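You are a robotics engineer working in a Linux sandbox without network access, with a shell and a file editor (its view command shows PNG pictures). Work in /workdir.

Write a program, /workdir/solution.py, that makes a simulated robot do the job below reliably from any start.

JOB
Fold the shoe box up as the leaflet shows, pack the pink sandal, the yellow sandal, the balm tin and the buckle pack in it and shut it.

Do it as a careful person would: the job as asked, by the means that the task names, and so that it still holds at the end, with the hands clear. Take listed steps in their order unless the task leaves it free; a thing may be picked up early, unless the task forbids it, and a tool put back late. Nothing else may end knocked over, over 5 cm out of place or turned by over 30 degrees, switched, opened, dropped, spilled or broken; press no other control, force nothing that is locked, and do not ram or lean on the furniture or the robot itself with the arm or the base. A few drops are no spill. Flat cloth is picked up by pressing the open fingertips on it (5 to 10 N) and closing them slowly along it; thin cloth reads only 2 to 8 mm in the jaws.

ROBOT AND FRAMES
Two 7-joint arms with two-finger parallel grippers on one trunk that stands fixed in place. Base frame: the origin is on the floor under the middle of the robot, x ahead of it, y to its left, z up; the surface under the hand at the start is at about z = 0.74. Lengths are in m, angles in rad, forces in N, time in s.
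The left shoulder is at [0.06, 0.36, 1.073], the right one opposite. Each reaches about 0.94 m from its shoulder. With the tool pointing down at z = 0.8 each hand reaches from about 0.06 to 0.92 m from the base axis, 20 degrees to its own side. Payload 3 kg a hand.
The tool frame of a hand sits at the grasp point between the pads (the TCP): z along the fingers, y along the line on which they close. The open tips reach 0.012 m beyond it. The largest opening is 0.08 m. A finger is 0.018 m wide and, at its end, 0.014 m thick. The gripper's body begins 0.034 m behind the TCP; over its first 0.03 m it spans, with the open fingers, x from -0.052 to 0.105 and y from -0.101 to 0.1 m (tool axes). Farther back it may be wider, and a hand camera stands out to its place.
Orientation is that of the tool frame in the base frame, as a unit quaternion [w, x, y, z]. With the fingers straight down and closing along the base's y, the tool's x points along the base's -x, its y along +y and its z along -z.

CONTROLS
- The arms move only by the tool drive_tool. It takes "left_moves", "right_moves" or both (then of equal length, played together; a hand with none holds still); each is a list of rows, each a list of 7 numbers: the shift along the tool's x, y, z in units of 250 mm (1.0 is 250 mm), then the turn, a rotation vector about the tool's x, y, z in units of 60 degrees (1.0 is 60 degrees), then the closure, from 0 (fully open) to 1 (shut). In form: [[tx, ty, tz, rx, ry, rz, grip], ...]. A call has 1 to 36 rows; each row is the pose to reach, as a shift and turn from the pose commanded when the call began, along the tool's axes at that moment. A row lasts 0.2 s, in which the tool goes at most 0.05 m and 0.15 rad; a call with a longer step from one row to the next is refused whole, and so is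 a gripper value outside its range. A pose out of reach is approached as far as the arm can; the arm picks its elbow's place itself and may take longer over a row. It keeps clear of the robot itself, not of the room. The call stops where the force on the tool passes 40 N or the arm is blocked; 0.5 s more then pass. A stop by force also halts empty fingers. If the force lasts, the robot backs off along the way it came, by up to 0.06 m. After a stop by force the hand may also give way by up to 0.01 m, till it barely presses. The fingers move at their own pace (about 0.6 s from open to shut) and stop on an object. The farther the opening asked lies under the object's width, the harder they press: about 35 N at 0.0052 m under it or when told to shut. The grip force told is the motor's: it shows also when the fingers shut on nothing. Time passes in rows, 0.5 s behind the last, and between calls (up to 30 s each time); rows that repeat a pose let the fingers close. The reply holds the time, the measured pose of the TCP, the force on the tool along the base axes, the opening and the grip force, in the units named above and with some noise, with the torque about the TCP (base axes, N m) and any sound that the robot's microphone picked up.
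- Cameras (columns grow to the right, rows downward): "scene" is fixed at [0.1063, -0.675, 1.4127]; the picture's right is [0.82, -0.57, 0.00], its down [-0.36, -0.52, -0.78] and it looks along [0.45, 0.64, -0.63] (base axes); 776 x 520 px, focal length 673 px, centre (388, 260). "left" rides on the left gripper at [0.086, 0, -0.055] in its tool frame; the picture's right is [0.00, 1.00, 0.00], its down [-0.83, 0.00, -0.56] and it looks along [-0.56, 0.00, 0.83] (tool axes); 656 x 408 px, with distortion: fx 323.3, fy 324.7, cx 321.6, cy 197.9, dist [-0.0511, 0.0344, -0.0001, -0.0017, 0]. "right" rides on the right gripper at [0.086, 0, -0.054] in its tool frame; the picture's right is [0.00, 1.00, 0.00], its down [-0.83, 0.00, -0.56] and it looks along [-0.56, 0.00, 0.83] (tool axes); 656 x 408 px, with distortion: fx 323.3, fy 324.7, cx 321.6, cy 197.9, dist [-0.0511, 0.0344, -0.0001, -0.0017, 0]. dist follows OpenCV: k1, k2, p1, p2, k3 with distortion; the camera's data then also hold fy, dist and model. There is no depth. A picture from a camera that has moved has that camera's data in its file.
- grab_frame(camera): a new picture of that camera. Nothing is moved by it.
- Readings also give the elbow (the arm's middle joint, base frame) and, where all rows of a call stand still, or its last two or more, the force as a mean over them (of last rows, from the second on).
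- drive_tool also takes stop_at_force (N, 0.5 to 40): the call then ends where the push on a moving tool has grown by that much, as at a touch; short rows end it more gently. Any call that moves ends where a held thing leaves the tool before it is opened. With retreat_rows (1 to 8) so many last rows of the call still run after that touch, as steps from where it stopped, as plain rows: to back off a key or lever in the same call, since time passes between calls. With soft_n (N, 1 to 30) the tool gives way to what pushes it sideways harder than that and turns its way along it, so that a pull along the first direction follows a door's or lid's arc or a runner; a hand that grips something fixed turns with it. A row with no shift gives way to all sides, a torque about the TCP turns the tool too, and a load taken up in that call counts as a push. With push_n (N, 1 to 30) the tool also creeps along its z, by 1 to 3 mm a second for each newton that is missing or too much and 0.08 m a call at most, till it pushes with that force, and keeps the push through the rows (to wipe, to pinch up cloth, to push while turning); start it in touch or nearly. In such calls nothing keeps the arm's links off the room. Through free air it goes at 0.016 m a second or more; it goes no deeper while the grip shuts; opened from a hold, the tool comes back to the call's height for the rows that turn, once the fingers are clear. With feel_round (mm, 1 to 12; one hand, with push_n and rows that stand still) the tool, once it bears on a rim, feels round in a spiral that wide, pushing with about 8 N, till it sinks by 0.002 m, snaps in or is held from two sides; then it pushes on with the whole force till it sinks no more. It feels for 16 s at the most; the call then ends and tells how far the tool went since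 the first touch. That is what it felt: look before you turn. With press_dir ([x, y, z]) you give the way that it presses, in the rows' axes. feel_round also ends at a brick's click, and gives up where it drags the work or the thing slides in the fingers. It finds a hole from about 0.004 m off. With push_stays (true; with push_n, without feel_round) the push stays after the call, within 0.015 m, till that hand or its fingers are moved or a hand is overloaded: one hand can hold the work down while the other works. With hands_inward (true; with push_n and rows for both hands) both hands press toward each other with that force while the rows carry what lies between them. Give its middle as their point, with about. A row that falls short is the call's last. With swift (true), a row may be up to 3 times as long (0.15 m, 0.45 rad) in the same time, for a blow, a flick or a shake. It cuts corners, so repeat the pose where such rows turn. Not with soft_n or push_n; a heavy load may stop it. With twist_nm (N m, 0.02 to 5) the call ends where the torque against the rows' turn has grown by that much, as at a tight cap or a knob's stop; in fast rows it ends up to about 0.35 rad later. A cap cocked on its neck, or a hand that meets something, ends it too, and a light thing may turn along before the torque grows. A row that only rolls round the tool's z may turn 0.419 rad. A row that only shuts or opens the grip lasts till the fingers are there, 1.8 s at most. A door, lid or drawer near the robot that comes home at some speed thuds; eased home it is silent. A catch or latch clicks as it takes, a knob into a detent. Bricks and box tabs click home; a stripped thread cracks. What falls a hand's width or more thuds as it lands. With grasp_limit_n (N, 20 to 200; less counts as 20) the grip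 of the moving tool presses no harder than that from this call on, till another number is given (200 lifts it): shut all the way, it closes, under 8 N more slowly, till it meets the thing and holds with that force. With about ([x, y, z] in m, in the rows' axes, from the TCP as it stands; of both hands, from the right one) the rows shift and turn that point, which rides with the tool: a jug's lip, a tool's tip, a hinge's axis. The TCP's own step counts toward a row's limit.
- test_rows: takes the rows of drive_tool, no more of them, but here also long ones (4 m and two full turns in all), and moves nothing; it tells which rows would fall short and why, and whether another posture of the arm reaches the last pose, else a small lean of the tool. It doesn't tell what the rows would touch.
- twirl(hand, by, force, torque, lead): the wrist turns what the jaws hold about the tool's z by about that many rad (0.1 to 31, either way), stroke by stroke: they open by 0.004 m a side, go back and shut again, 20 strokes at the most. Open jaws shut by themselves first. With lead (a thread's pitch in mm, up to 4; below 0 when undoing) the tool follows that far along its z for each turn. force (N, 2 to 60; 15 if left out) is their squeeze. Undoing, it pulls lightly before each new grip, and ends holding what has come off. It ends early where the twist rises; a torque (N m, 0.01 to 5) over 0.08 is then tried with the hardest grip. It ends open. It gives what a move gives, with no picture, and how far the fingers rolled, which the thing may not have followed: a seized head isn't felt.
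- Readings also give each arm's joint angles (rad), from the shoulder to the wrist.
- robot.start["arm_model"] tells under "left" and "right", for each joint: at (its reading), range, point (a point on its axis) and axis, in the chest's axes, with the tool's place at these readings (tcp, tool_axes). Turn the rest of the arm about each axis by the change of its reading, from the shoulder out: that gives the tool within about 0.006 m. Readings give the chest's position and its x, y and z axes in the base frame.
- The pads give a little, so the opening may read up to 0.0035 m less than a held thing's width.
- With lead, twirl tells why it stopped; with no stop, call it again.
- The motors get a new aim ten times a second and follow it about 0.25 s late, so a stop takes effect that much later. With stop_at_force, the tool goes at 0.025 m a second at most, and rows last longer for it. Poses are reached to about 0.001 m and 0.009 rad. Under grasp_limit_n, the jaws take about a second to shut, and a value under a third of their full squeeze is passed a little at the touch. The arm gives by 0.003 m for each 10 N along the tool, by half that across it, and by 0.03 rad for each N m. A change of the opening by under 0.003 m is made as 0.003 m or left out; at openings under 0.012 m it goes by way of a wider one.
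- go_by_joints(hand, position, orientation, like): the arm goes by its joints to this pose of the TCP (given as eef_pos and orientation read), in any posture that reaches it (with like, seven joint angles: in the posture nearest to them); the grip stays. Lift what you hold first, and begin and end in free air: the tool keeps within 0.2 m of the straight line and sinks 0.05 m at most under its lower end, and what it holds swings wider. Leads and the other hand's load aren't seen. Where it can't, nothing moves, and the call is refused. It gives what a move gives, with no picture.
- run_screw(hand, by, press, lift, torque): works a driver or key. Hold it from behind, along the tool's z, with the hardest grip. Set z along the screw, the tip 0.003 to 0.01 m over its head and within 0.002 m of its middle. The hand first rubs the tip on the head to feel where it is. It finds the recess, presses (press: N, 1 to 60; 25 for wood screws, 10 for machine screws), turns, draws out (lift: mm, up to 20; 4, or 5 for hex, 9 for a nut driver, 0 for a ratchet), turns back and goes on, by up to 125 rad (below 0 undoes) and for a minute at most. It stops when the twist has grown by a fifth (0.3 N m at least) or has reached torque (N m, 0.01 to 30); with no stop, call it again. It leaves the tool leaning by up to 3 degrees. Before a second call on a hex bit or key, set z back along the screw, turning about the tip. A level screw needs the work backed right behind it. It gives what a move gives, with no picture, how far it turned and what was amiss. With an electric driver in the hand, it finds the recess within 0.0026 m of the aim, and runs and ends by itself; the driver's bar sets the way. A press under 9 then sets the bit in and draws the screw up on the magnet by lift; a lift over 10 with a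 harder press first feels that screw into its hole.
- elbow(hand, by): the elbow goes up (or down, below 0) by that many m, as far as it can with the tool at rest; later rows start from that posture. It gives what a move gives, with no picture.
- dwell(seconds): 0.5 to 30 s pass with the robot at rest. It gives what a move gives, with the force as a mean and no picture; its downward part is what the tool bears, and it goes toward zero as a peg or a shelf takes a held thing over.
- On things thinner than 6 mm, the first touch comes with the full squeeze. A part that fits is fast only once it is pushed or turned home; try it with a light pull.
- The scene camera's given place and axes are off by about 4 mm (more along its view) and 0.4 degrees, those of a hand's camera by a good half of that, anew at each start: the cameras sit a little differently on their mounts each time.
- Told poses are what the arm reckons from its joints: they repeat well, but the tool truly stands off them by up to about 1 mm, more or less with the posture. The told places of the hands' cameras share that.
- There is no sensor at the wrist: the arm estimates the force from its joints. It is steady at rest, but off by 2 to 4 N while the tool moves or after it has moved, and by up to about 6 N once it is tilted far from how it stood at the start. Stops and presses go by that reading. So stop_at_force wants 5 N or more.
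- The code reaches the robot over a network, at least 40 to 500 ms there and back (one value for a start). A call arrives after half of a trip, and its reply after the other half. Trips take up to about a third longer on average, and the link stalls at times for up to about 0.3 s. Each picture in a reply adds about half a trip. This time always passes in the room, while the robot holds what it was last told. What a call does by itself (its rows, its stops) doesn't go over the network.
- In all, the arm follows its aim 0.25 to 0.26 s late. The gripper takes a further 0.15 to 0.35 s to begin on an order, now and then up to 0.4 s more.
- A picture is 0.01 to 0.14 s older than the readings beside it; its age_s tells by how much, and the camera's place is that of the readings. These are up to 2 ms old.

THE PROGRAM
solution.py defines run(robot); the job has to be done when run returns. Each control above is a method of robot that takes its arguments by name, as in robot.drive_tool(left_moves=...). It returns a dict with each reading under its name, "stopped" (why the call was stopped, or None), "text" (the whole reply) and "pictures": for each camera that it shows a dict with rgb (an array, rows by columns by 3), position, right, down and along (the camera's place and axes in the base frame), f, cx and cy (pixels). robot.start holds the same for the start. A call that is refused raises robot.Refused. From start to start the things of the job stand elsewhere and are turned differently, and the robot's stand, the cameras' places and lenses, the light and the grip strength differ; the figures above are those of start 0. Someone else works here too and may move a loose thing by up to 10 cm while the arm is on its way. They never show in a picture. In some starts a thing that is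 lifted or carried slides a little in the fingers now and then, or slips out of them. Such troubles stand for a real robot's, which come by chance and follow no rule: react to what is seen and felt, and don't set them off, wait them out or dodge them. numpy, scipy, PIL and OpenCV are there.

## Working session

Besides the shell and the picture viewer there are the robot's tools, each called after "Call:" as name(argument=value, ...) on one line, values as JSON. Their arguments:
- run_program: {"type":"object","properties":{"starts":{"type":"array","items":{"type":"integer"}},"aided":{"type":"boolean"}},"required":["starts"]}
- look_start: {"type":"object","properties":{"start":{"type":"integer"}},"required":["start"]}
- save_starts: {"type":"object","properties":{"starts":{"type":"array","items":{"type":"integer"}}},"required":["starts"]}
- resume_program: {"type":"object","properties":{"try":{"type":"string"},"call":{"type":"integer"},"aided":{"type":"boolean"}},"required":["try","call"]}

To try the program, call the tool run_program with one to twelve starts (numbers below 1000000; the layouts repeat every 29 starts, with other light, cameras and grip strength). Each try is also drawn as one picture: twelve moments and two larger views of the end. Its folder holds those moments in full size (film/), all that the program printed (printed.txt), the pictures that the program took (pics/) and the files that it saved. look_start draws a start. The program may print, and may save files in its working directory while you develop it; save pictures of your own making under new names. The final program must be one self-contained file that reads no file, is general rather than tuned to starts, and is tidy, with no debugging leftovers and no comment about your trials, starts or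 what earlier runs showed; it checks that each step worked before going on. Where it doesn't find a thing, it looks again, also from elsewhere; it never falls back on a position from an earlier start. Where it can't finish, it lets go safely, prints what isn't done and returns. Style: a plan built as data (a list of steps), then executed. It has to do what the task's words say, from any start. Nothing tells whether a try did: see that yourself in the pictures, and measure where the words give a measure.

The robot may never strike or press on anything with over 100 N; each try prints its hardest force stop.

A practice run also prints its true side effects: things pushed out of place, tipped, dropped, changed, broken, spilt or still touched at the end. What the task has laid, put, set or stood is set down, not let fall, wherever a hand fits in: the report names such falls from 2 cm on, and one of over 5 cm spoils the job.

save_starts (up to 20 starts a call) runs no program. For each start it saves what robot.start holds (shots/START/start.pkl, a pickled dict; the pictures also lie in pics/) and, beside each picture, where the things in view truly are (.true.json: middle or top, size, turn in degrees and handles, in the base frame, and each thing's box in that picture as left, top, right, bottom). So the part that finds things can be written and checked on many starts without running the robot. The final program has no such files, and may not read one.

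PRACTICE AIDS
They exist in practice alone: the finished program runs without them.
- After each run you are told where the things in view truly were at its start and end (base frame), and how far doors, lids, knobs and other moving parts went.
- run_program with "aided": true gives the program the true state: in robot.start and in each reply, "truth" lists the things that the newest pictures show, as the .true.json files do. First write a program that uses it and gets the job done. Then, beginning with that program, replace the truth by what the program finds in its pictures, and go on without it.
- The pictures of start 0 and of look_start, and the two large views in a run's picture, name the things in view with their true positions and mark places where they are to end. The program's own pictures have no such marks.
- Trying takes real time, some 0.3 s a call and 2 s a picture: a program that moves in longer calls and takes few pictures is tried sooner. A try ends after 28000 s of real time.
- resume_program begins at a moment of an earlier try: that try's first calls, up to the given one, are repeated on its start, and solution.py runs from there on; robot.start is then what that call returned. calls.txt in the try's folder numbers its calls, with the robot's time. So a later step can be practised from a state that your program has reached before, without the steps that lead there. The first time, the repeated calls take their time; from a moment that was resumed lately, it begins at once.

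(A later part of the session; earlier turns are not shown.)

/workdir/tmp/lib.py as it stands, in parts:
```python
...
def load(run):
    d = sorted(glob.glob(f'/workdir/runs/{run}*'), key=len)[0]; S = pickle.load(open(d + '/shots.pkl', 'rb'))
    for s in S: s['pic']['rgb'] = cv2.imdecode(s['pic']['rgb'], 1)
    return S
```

```bash
cd /workdir && cmp solution.py tmp/final_124.py && echo same && ls runs | grep '^124' && cat tmp/last.py && cat tmp/pick.py && ls runs/124_start161 && ls runs/124_start161/pics | tail -80 && cat runs/124_start161/printed.txt
```

```text
same
124_start143
124_start152
124_start153
124_start154
124_start155
124_start156
124_start157
124_start158
124_start159
124_start160
124_start161
124_start162
#!/usr/bin/env python3
# last.py RUN cols count [skip] -> tmp/a.png : the last pictures of a final-build run
import sys, glob, cv2, numpy as np
run, cols, count = sys.argv[1], int(sys.argv[2]), int(sys.argv[3]); skip = int(sys.argv[4]) if len(sys.argv) > 4 else 0
fs = sorted(glob.glob(f'/workdir/runs/{run}/pics/*.png'), key=lambda f: int(f.split('/')[-1].split('_')[0])); fs = [f for f in fs if 'scene' not in f]
fs = fs[len(fs) - count - skip:len(fs) - skip]; ims = []
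for f in fs:
    im = cv2.imread(f); im = (255 * (im / 255) ** 0.75).astype(np.uint8); cv2.putText(im, f.split('/')[-1], (5, 20), 0, 0.6, (0, 0, 255), 2); ims.append(im)
while len(ims) % cols: ims.append(np.zeros_like(ims[0]))
cv2.imwrite('/workdir/tmp/a.png', np.vstack([np.hstack(ims[i:i + cols]) for i in range(0, len(ims), cols)]))
#!/usr/bin/env python3
# pick.py RUN cols scale name... -> tmp/a.png
import sys, cv2, numpy as np
run, cols, scale = sys.argv[1], int(sys.argv[2]), float(sys.argv[3]); ims = []
for n in sys.argv[4:]:
    im = cv2.imread(f'/workdir/runs/{run}/pics/{n}.png'); im = (255 * (im / 255) ** 0.75).astype(np.uint8); cv2.putText(im, n, (5, 20), 0, 0.6, (0, 0, 255), 2); ims.append(im)
while len(ims) % cols: ims.append(np.zeros_like(ims[0]))
cv2.imwrite('/workdir/tmp/a.png', cv2.resize(np.vstack([np.hstack(ims[i:i + cols]) for i in range(0, len(ims), cols)]), None, fx=scale, fy=scale, interpolation=cv2.INTER_AREA))
calls.txt
film
film.png
pics
printed.txt
solution.py
385_right.json
385_right.png
389_right.json
389_right.png
405_right.json
405_right.png
411_right.json
411_right.png
432_right.json
432_right.png
437_right.json
437_right.png
441_right.json
441_right.png
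457_right.json
457_right.png
463_right.json
463_right.png
482_right.json
482_right.png
490_right.json
490_right.png
494_right.json
494_right.png
502_right.json
502_right.png
506_right.json
506_right.png
522_left.json
522_left.png
534_left.json
534_left.png
540_left.json
540_left.png
542_left.json
542_left.png
554_left.json
554_left.png
556_left.json
556_left.png
559_left.json
559_left.png
561_left.json
561_left.png
572_left.json
572_left.png
574_left.json
574_left.png
582_left.json
582_left.png
590_left.json
590_left.png
592_left.json
592_left.png
594_left.json
594_left.png
605_left.json
605_left.png
607_left.json
607_left.png
609_left.json
609_left.png
611_left.json
611_left.png
622_left.json
622_left.png
624_left.json
624_left.png
626_left.json
626_left.png
628_left.json
628_left.png
639_left.json
639_left.png
647_left.json
647_left.png
668_left.json
668_left.png
669_right.json
669_right.png
pack the buckle pack: the buckle pack has slipped out of the jaws
The box is folded, packed and shut.
```

```bash
cd /workdir && python3 - <<'E'
import glob, cv2, numpy as np, json
for s in [143,152,153,154,155,156,157,158,159,160,161,162]:
    fs = sorted(glob.glob(f'runs/124_start{s}/pics/*.png'), key=lambda f: int(f.split('/')[-1].split('_')[0]))
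    print(s, [f.split('/')[-1][:-4] for f in fs[-10:]])
E
ls runs/124_start161/film; grep -n "def lies_at" -A40 solution.py | head -90
```

```text
143 ['598_left', '600_left', '611_left', '613_left', '615_left', '617_left', '629_left', '637_left', '657_left', '658_right']
152 ['655_left', '667_left', '669_left', '671_left', '673_left', '684_left', '692_left', '702_left', '723_left', '724_right']
153 ['606_left', '608_left', '619_left', '621_left', '626_left', '628_left', '640_left', '648_left', '669_left', '670_right']
154 ['624_left', '626_left', '637_left', '639_left', '641_left', '643_left', '655_left', '663_left', '684_left', '685_right']
155 ['647_left', '650_left', '661_left', '663_left', '665_left', '667_left', '678_left', '687_left', '707_left', '708_right']
156 ['605_left', '607_left', '618_left', '620_left', '626_left', '628_left', '639_left', '647_left', '668_left', '669_right']
157 ['634_left', '636_left', '647_left', '649_left', '651_left', '654_left', '665_left', '673_left', '694_left', '695_right']
158 ['592_left', '594_left', '605_left', '607_left', '609_left', '611_left', '623_left', '631_left', '652_left', '653_right']
159 ['626_left', '637_left', '639_left', '641_left', '643_left', '654_left', '663_left', '672_left', '695_left', '696_right']
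160 ['581_left', '583_left', '594_left', '597_left', '599_left', '601_left', '612_left', '620_left', '642_left', '643_right']
161 ['609_left', '611_left', '622_left', '624_left', '626_left', '628_left', '639_left', '647_left', '668_left', '669_right']
162 ['621_left', '623_left', '634_left', '636_left', '638_left', '640_left', '652_left', '660_left', '681_left', '682_right']
00_0s.png
01_51s.png
02_94s.png
03_155s.png
04_222s.png
05_311s.png
06_432s.png
07_599s.png
08_777s.png
09_963s.png
10_1126s.png
11_1281s.png
1826:def lies_at(job, name, u, v):
1827-    """Looks into the box: does the thing lie upright and along it at (u, v)?  The demands get looser with each failure."""
1828-    job.travel(right=job.lookout('right'))
1829-    job.travel(left=Pose(vec(-25, 0, job.safe_height()), DOWN))
1830-    pose = job.spot(name, [job.view('left')], Chart.around(job.box.pose, 190, 2), leniency=0.2)
1831-    if pose is None or not in_box(job, pose):
1832-        return False
1833-    job.things[name] = pose
1834-    askew = wrap(pose[2] - job.box.pose[2] - 90, 180) * (SHAPES[name].turns > 1)
1835-    errors = np.abs([*(seen_from(job.box.pose, pose[:2]) - (u, v)), askew])
1836-    return not pose[3] and all(errors < vec(13, 10, 12) + 4 * job.failures)
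1837-
1838-
1839-def pack(job, name, u, v):
1840-    """Puts a thing in the box at (u, v), from the table or from wherever a slip has left it."""
1841-    if not job.failures or not lies_at(job, name, u, v):
1842-        job.look_from_lookout('left')
1843-        take_for_packing(job, name)
1844-        set_down(job, name, 'left', Pose(vec(u, v, GRIP_HEIGHT + 2 * HALF_CARD), ACROSS['left'], 0).within(job.box.pose))
1845-        check(lies_at(job, name, u, v), f'the {name} is not seen at its place in the box')
1846-    del job.things[name]
1847-
1848-
1849-def part_sandals(job):
1850-    """Opens the jaws between the sandals to make room for the small things; in two goes, as the box may slide along."""
1851-    between = Pose(vec(0, -5, TIP + 6), ACROSS['left'], 0)
1852-    for width in (40, 52):
1853-        job.look_from_lookout('left')
1854-        job.travel(left=between.at_height(100))
1855-        job.go('left', [between.shifted(z=20), between], step=20)
1856-        for _ in range(3):
1857-            gaps = np.arange(job.arms.measured('left').gap + 4, width, 4)
1858-            if not job.attempt('left', [between.opened(gap) for gap in (*gaps, *[width] * 4)]):
1859-                break
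1860-        check(job.arms.measured('left').gap > width - 3, 'the sandals do not give way')
1861-        job.go('left', [between.opened(25)] * 3 + [between.opened(25).at_height(110)])
1862-
1863-
1864-# ---------------------------------------------------------------------------------------------------- the plan
1865-
1866-PLAN = [
```

View /workdir/runs/124_start161/film.png

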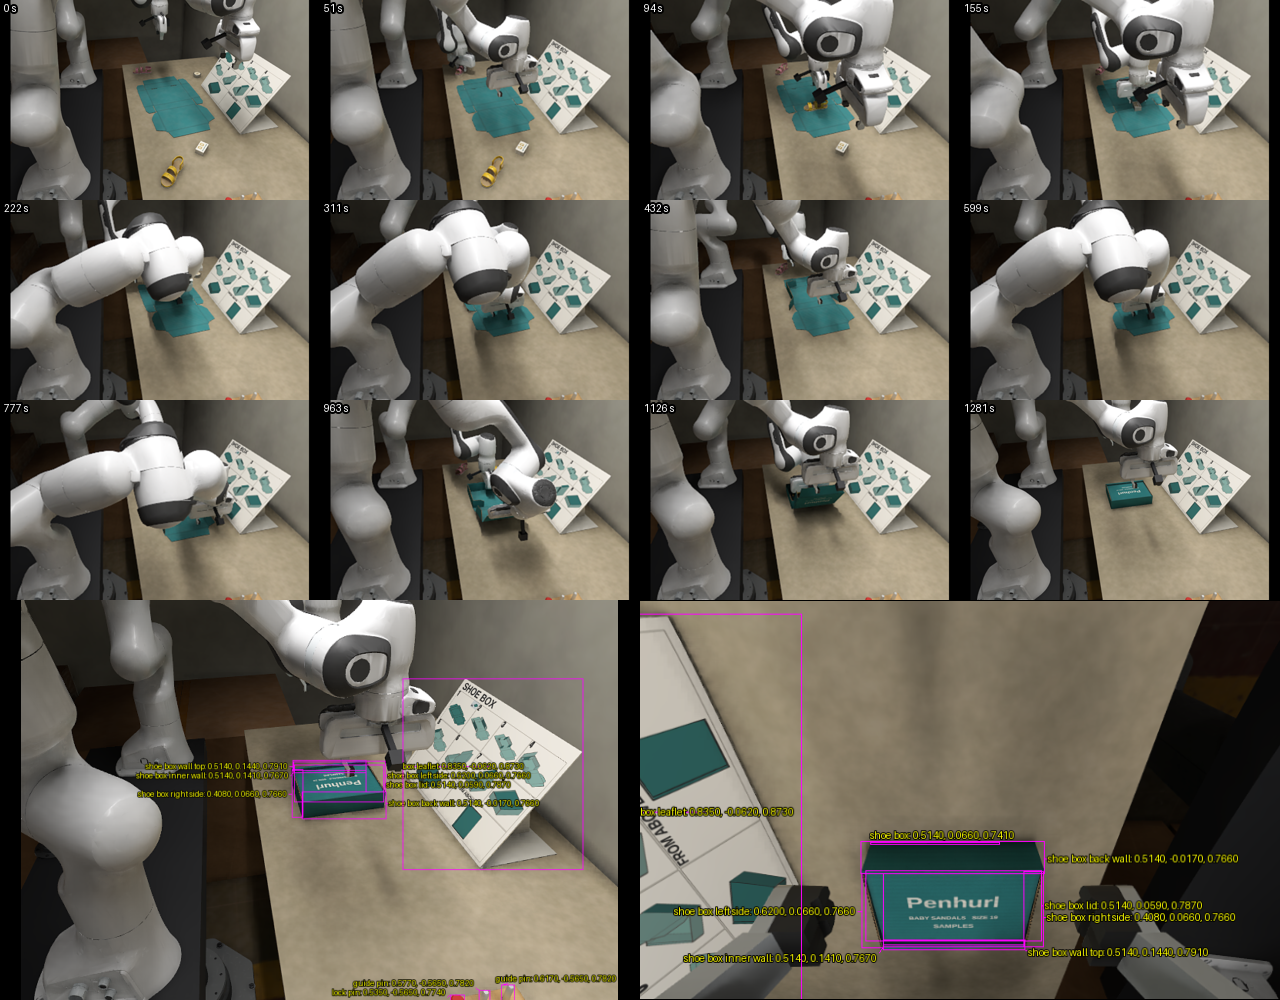

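```bash
cd /workdir && python3 - <<'E'
import glob, cv2, numpy as np, json
ims=[];ends=[]
for s in [143,152,153,154,155,156,157,158,159,160,161,162]:
    fs = sorted(glob.glob(f'runs/124_start{s}/pics/*.png'), key=lambda f: int(f.split('/')[-1].split('_')[0]))
    # pictures near the end with their camera places
    for f in fs[-8:]:
        j=json.load(open(f[:-4]+'.json'))
        print(s, f.split('/')[-1], np.round(j['position'],3), end=' | ')
    print()
E
tail -50 runs/124_start161/calls.txt | cut -c1-160
```

```text
143 611_left.png [0.533 0.075 1.032] | 143 613_left.png [0.627 0.328 1.031] | 143 615_left.png [0.49  0.422 0.994] | 143 617_left.png [0.49  0.423 0.914] | 143 629_left.png [0.531 0.073 1.03 ] | 143 637_left.png [0.626 0.326 1.029] | 143 657_left.png [0.625 0.326 1.045] | 143 658_right.png [ 0.667 -0.282  1.046] | 
152 669_left.png [0.656 0.317 0.986] | 152 671_left.png [0.685 0.332 0.994] | 152 673_left.png [0.736 0.391 0.915] | 152 684_left.png [0.534 0.074 0.986] | 152 692_left.png [0.654 0.316 0.985] | 152 702_left.png [0.653 0.319 0.984] | 152 723_left.png [0.655 0.316 1.045] | 152 724_right.png [ 0.631 -0.294  1.045] | 
153 619_left.png [0.325 0.079 1.008] | 153 621_left.png [0.432 0.326 1.008] | 153 626_left.png [0.465 0.381 0.995] | 153 628_left.png [0.572 0.463 0.915] | 153 640_left.png [0.322 0.08  1.007] | 153 648_left.png [0.432 0.325 1.006] | 153 669_left.png [0.432 0.326 1.046] | 153 670_right.png [ 0.436 -0.284  1.045] | 
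154 637_left.png [0.359 0.074 1.   ] | 154 639_left.png [0.472 0.318 1.   ] | 154 641_left.png [0.242 0.342 1.006] | 154 643_left.png [0.31  0.424 0.919] | 154 655_left.png [0.358 0.074 0.997] | 154 663_left.png [0.47  0.318 0.997] | 154 684_left.png [0.471 0.318 1.045] | 154 685_right.png [ 0.462 -0.294  1.044] | 
155 661_left.png [0.479 0.08  1.004] | 155 663_left.png [0.588 0.326 1.004] | 155 665_left.png [0.655 0.411 0.995] | 155 667_left.png [0.762 0.496 0.915] | 155 678_left.png [0.479 0.08  1.002] | 155 687_left.png [0.589 0.326 1.003] | 155 707_left.png [0.59  0.326 1.046] | 155 708_right.png [ 0.592 -0.285  1.046] | 
156 618_left.png [0.322 0.077 1.01 ] | 156 620_left.png [0.432 0.322 1.011] | 156 626_left.png [0.547 0.451 0.994] | 156 628_left.png [0.64  0.538 0.916] | 156 639_left.png [0.32  0.079 1.008] | 156 647_left.png [0.432 0.323 1.009] | 156 668_left.png [0.433 0.323 1.045] | 156 669_right.png [ 0.429 -0.29   1.044] | 
157 647_left.png [0.327 0.07  1.019] | 157 649_left.png [0.422 0.321 1.019] | 157 651_left.png [0.574 0.359 0.995] | 157 654_left.png [0.713 0.361 0.915] | 157 665_left.png [0.324 0.069 1.019] | 157 673_left.png [0.419 0.321 1.019] | 157 694_left.png [0.42  0.32  1.046] | 157 695_right.png [ 0.459 -0.29   1.045] | 
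158 605_left.png [0.541 0.065 1.018] | 158 607_left.png [0.666 0.304 1.018] | 158 609_left.png [0.396 0.291 0.996] | 158 611_left.png [0.482 0.378 0.915] | 158 623_left.png [0.541 0.065 1.016] | 158 631_left.png [0.667 0.304 1.016] | 158 652_left.png [0.665 0.303 1.045] | 158 653_right.png [ 0.628 -0.307  1.045] | 
159 639_left.png [0.53  0.31  0.985] | 159 641_left.png [0.331 0.339 0.994] | 159 643_left.png [0.331 0.338 0.915] | 159 654_left.png [0.423 0.063 0.986] | 159 663_left.png [0.53  0.31  0.986] | 159 672_left.png [0.53  0.31  0.982] | 159 695_left.png [0.53  0.31  1.046] | 159 696_right.png [ 0.54  -0.303  1.045] | 
160 594_left.png [0.369 0.091 1.016] | 160 597_left.png [0.504 0.324 1.016] | 160 599_left.png [0.575 0.391 0.995] | 160 601_left.png [0.639 0.474 0.916] | 160 612_left.png [0.366 0.092 1.015] | 160 620_left.png [0.504 0.324 1.015] | 160 642_left.png [0.503 0.325 1.045] | 160 643_right.png [ 0.438 -0.283  1.045] | 
161 622_left.png [0.403 0.066 1.017] | 161 624_left.png [0.515 0.311 1.016] | 161 626_left.png [0.637 0.35  0.995] | 161 628_left.png [0.736 0.358 0.915] | 161 639_left.png [0.404 0.066 1.017] | 161 647_left.png [0.515 0.311 1.016] | 161 668_left.png [0.514 0.311 1.046] | 161 669_right.png [ 0.51  -0.301  1.045] | 
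162 634_left.png [0.319 0.081 1.014] | 162 636_left.png [0.428 0.327 1.014] | 162 638_left.png [0.545 0.321 0.995] | 162 640_left.png [0.756 0.406 0.914] | 162 652_left.png [0.318 0.08  1.013] | 162 660_left.png [0.426 0.327 1.013] | 162 681_left.png [0.427 0.326 1.045] | 162 682_right.png [ 0.429 -0.284  1.044] | 
562 1186.4 s drive_tool
563 1187.6 s drive_tool
564 1190.8 s drive_tool
565 1190.9 s grab_frame
566 1194.4 s drive_tool
567 1194.4 s grab_frame
568 1198.8 s drive_tool
569 1198.8 s grab_frame
570 1202.7 s drive_tool
571 1202.8 s grab_frame
572 1204.4 s drive_tool
573 1207.4 s drive_tool
574 1209.2 s drive_tool
575 1213.8 s drive_tool
576 1218.2 s drive_tool
577 1219.7 s drive_tool
578 1220.9 s drive_tool
579 1222.0 s drive_tool
580 1223.2 s drive_tool
581 1226.8 s drive_tool
582 1226.9 s grab_frame
583 1228.3 s drive_tool
584 1230.9 s drive_tool
585 1232.2 s go_by_joints
586 1233.2 s drive_tool
587 1236.4 s drive_tool
588 1237.6 s go_by_joints
589 1241.2 s drive_tool
590 1241.3 s grab_frame
591 1246.1 s drive_tool
592 1247.3 s drive_tool
593 1250.5 s drive_tool
594 1253.5 s drive_tool
595 1255.0 s drive_tool
596 1256.4 s drive_tool
597 1259.4 s drive_tool
598 1260.6 s drive_tool
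599 1261.6 s drive_tool
600 1262.8 s drive_tool
601 1263.9 s drive_tool
602 1264.9 s drive_tool
603 1265.9 s drive_tool
604 1268.3 s drive_tool
605 1270.1 s drive_tool
606 1273.7 s dwell
607 1275.2 s drive_tool
608 1276.6 s drive_tool
609 1280.2 s drive_tool
610 1280.3 s grab_frame
611 1280.5 s grab_frame
```

```bash
cd /workdir && python3 - <<'E'
import glob, cv2, numpy as np, json
ims=[];ends=[]
for s in [143,152,153,154,155,156,157,158,159,160,161,162]:
    fs = sorted(glob.glob(f'runs/124_start{s}/pics/*_left.png'), key=lambda f: int(f.split('/')[-1].split('_')[0]))
    over=[f for f in fs if json.load(open(f[:-4]+'.json'))['position'][1]<0.12][-1]
    for lst,f in ((ims,over),(ends,fs[-1])):
        im=cv2.imread(f); im=(255*(im/255)**0.7).astype(np.uint8)
        im=im[40:408,110:546].copy()
        cv2.putText(im,f'{s} '+f.split('/')[-1][:-4],(5,20),0,0.6,(0,0,255),2); lst.append(im)
for lst,n in ((ims,'packed'),(ends,'ends')):
    cv2.imwrite(f'tmp/m_{n}.png',np.vstack([np.hstack(lst[i:i+4]) for i in range(0,12,4)]))
E
```

```text
(no output)
```

View /workdir/tmp/m_packed.png

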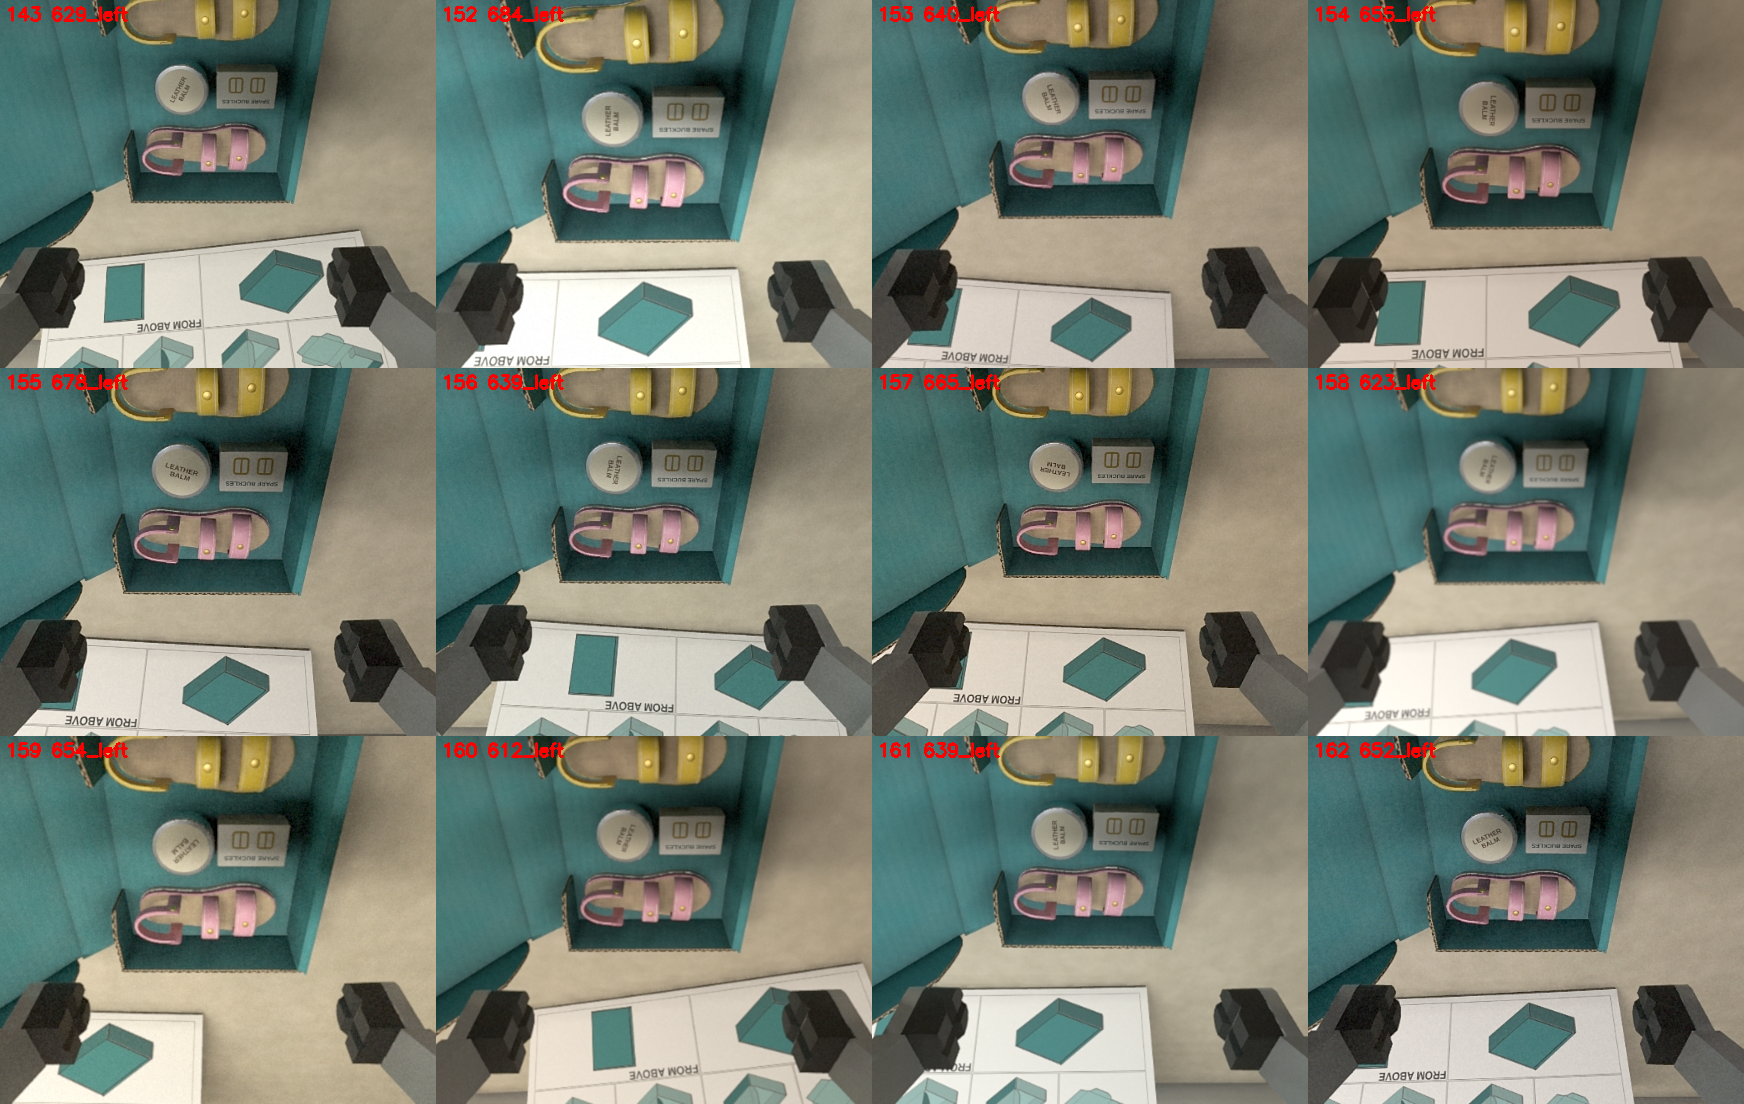

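View /workdir/tmp/m_ends.png

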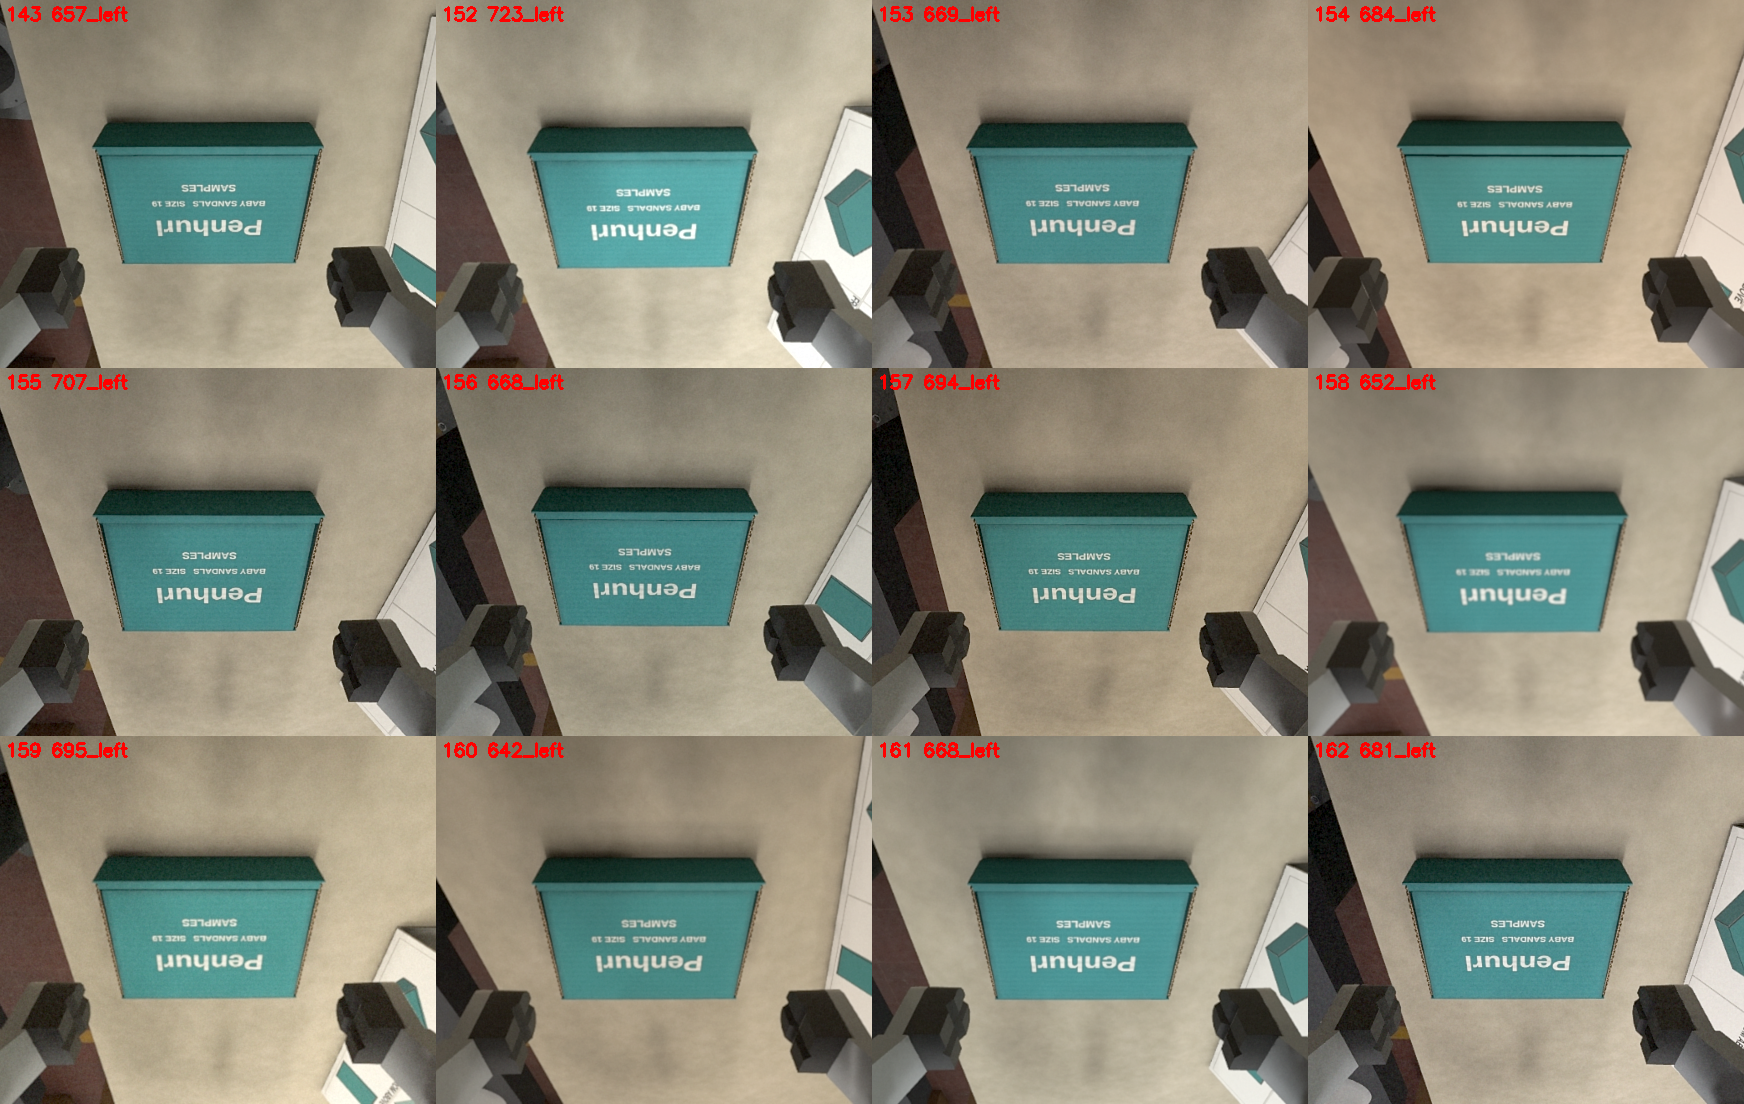

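```bash
cd /workdir && cmp solution.py runs/124_start162/solution.py && echo "identical to the tested file"; python3 -m py_compile solution.py && echo compiles; grep -nE "^(import|from) " solution.py; echo ---; grep -nEi "open\(|imwrite|imread|pickle|truth|TODO|debug|start [0-9]|trial|earlier run|np\.load|np\.save" solution.py; echo ---; grep -n "print(" solution.py; echo ---; sed -n 1,25p solution.py; sed -n 1864,1922p solution.py; for s in 143 152 153 154 155 156 157 158 159 160 161 162; do echo "== $s"; cat runs/124_start$s/printed.txt; echo; done
```

```text
identical to the tested file
compiles
7:from contextlib import suppress
8:from dataclasses import dataclass, replace
10:import cv2
11:import numpy as np
12:from scipy.optimize import least_squares
13:from scipy.spatial.transform import Rotation
---
---
455:    def footprint(self, pose):
519:    window = chart.paint([shape.footprint(pose)], 9 if plain else 30)
528:    distance = chart.distance(chart.paint([shape.footprint(pose)]))
1035:    footprints = [SHAPES[name].footprint(pose) for name, pose in job.things.items()]
1641:    return [SHAPES[other].footprint(pose) for other, pose in job.things.items() if other != name]
1767:    rim = np.vstack([np.linspace(a, b, 5) for a, b in zip(shape.footprint(ORIGIN), np.roll(shape.footprint(ORIGIN), 1, 0))])
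1800:    return job.things[name][1] > PARKING_Y - 30 and not overlap(SHAPES[name].footprint(job.things[name]), swept_zone(job))
1907:            print(f'{title}: {trouble}')
1911:            print(f'taking the hands away: {trouble}')
1919:            print('Not done: ' + '; '.join(title for title, *_ in PLAN[number:]))
1921:    print('The box is folded, packed and shut.')
---
"""Folds the shoe box from its flat blank, packs four things in it and shuts it.

Lengths are in mm and angles in degrees.  The room frame is the robot's base frame with its origin raised to the
table top.  The box frame has its origin under the middle of the box's floor, u pointing away from the robot and
v toward the front wall, which lies to the robot's left.
"""
from contextlib import suppress
from dataclasses import dataclass, replace

import cv2
import numpy as np
from scipy.optimize import least_squares
from scipy.spatial.transform import Rotation

TABLE_HEIGHT = 740.0
HANDS = ('left', 'right')


class Trouble(Exception):
    """A step did not work."""


def check(condition, complaint):
    if not condition:
        raise Trouble(complaint)
# ---------------------------------------------------------------------------------------------------- the plan

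PLAN = [
    ('find the blank and the things', survey),
    ('gather the things out of the way', clear_the_way),
    ('square the blank up', square_up),
    ('prise up the near side', prise, 'near side'),
    ('prise up the far side', prise, 'far side'),
    ('stand the far side up', crease_side, 'far side'),
    ('stand the near side up', crease_side, 'near side'),
    ('fold the far front ear in', fold_ear, 'far front ear'),
    ('fold the near front ear in', fold_ear, 'near front ear'),
    ('fold the near back ear in', fold_ear, 'near back ear'),
    ('fold the far back ear in', fold_ear, 'far back ear'),
    ('stand the front wall up', raise_front),
    ('roll the inner wall in till its tabs click', close_front),
    ('make room for the right arm', shift_for_wings),
    ('prise up the near wing', prise, 'near wing'),
    ('fold the near wing', crease_wing, 'near wing'),
    ('prise up the far wing', prise, 'far wing'),
    ('fold the far wing', crease_wing, 'far wing'),
    ('prise up the flap', prise, 'flap'),
    ('fold the flap', crease_flap),
    ('raise the back wall and the lid', raise_lid),
    ('press the front wall down', reseat_front),
    ('pack the pink sandal', pack, 'pink sandal', 48, -5),
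    ('pack the yellow sandal', pack, 'yellow sandal', -48, -5),
    ('make room between the sandals', part_sandals),
    ('pack the balm tin', pack, 'balm tin', 0, -25),
    ('pack the buckle pack', pack, 'buckle pack', 0, 31),
    ('shut the lid', shut_lid),
]
TRIES = 6


def carry_out(job, title, action, *arguments):
    """Runs a step, again after each trouble; tells whether it worked in the end."""
    for failures in range(TRIES):
        job.failures = failures
        try:
            action(job, *arguments)
            return True
        except (Trouble, ValueError, cv2.error) as trouble:
            print(f'{title}: {trouble}')
        try:
            job.withdraw()
        except Trouble as trouble:
            print(f'taking the hands away: {trouble}')
    return False


def run(robot):
    job = Job(robot)
    for number, step in enumerate(PLAN):
        if not carry_out(job, *step):
            print('Not done: ' + '; '.join(title for title, *_ in PLAN[number:]))
            return
    print('The box is folded, packed and shut.')
== 143
The box is folded, packed and shut.

== 152
gather the things out of the way: the buckle pack is not in the jaws
prise up the flap: the flap stays flat
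shut the lid: the lid lies flat
The box is folded, packed and shut.

== 153
The box is folded, packed and shut.

== 154
pack the yellow sandal: a finger has met something beside the yellow sandal
The box is folded, packed and shut.

== 155
prise up the flap: the flap stays flat
The box is folded, packed and shut.

== 156
The box is folded, packed and shut.

== 157
gather the things out of the way: the buckle pack is not in the jaws
prise up the far side: a pose is out of reach
The box is folded, packed and shut.

== 158
The box is folded, packed and shut.

== 159
prise up the flap: the flap stays flat
shut the lid: the lid lies flat
The box is folded, packed and shut.

== 160
The box is folded, packed and shut.

== 161
pack the buckle pack: the buckle pack has slipped out of the jaws
The box is folded, packed and shut.

== 162
pack the pink sandal: the pink sandal has slipped out of the jaws
The box is folded, packed and shut.
```

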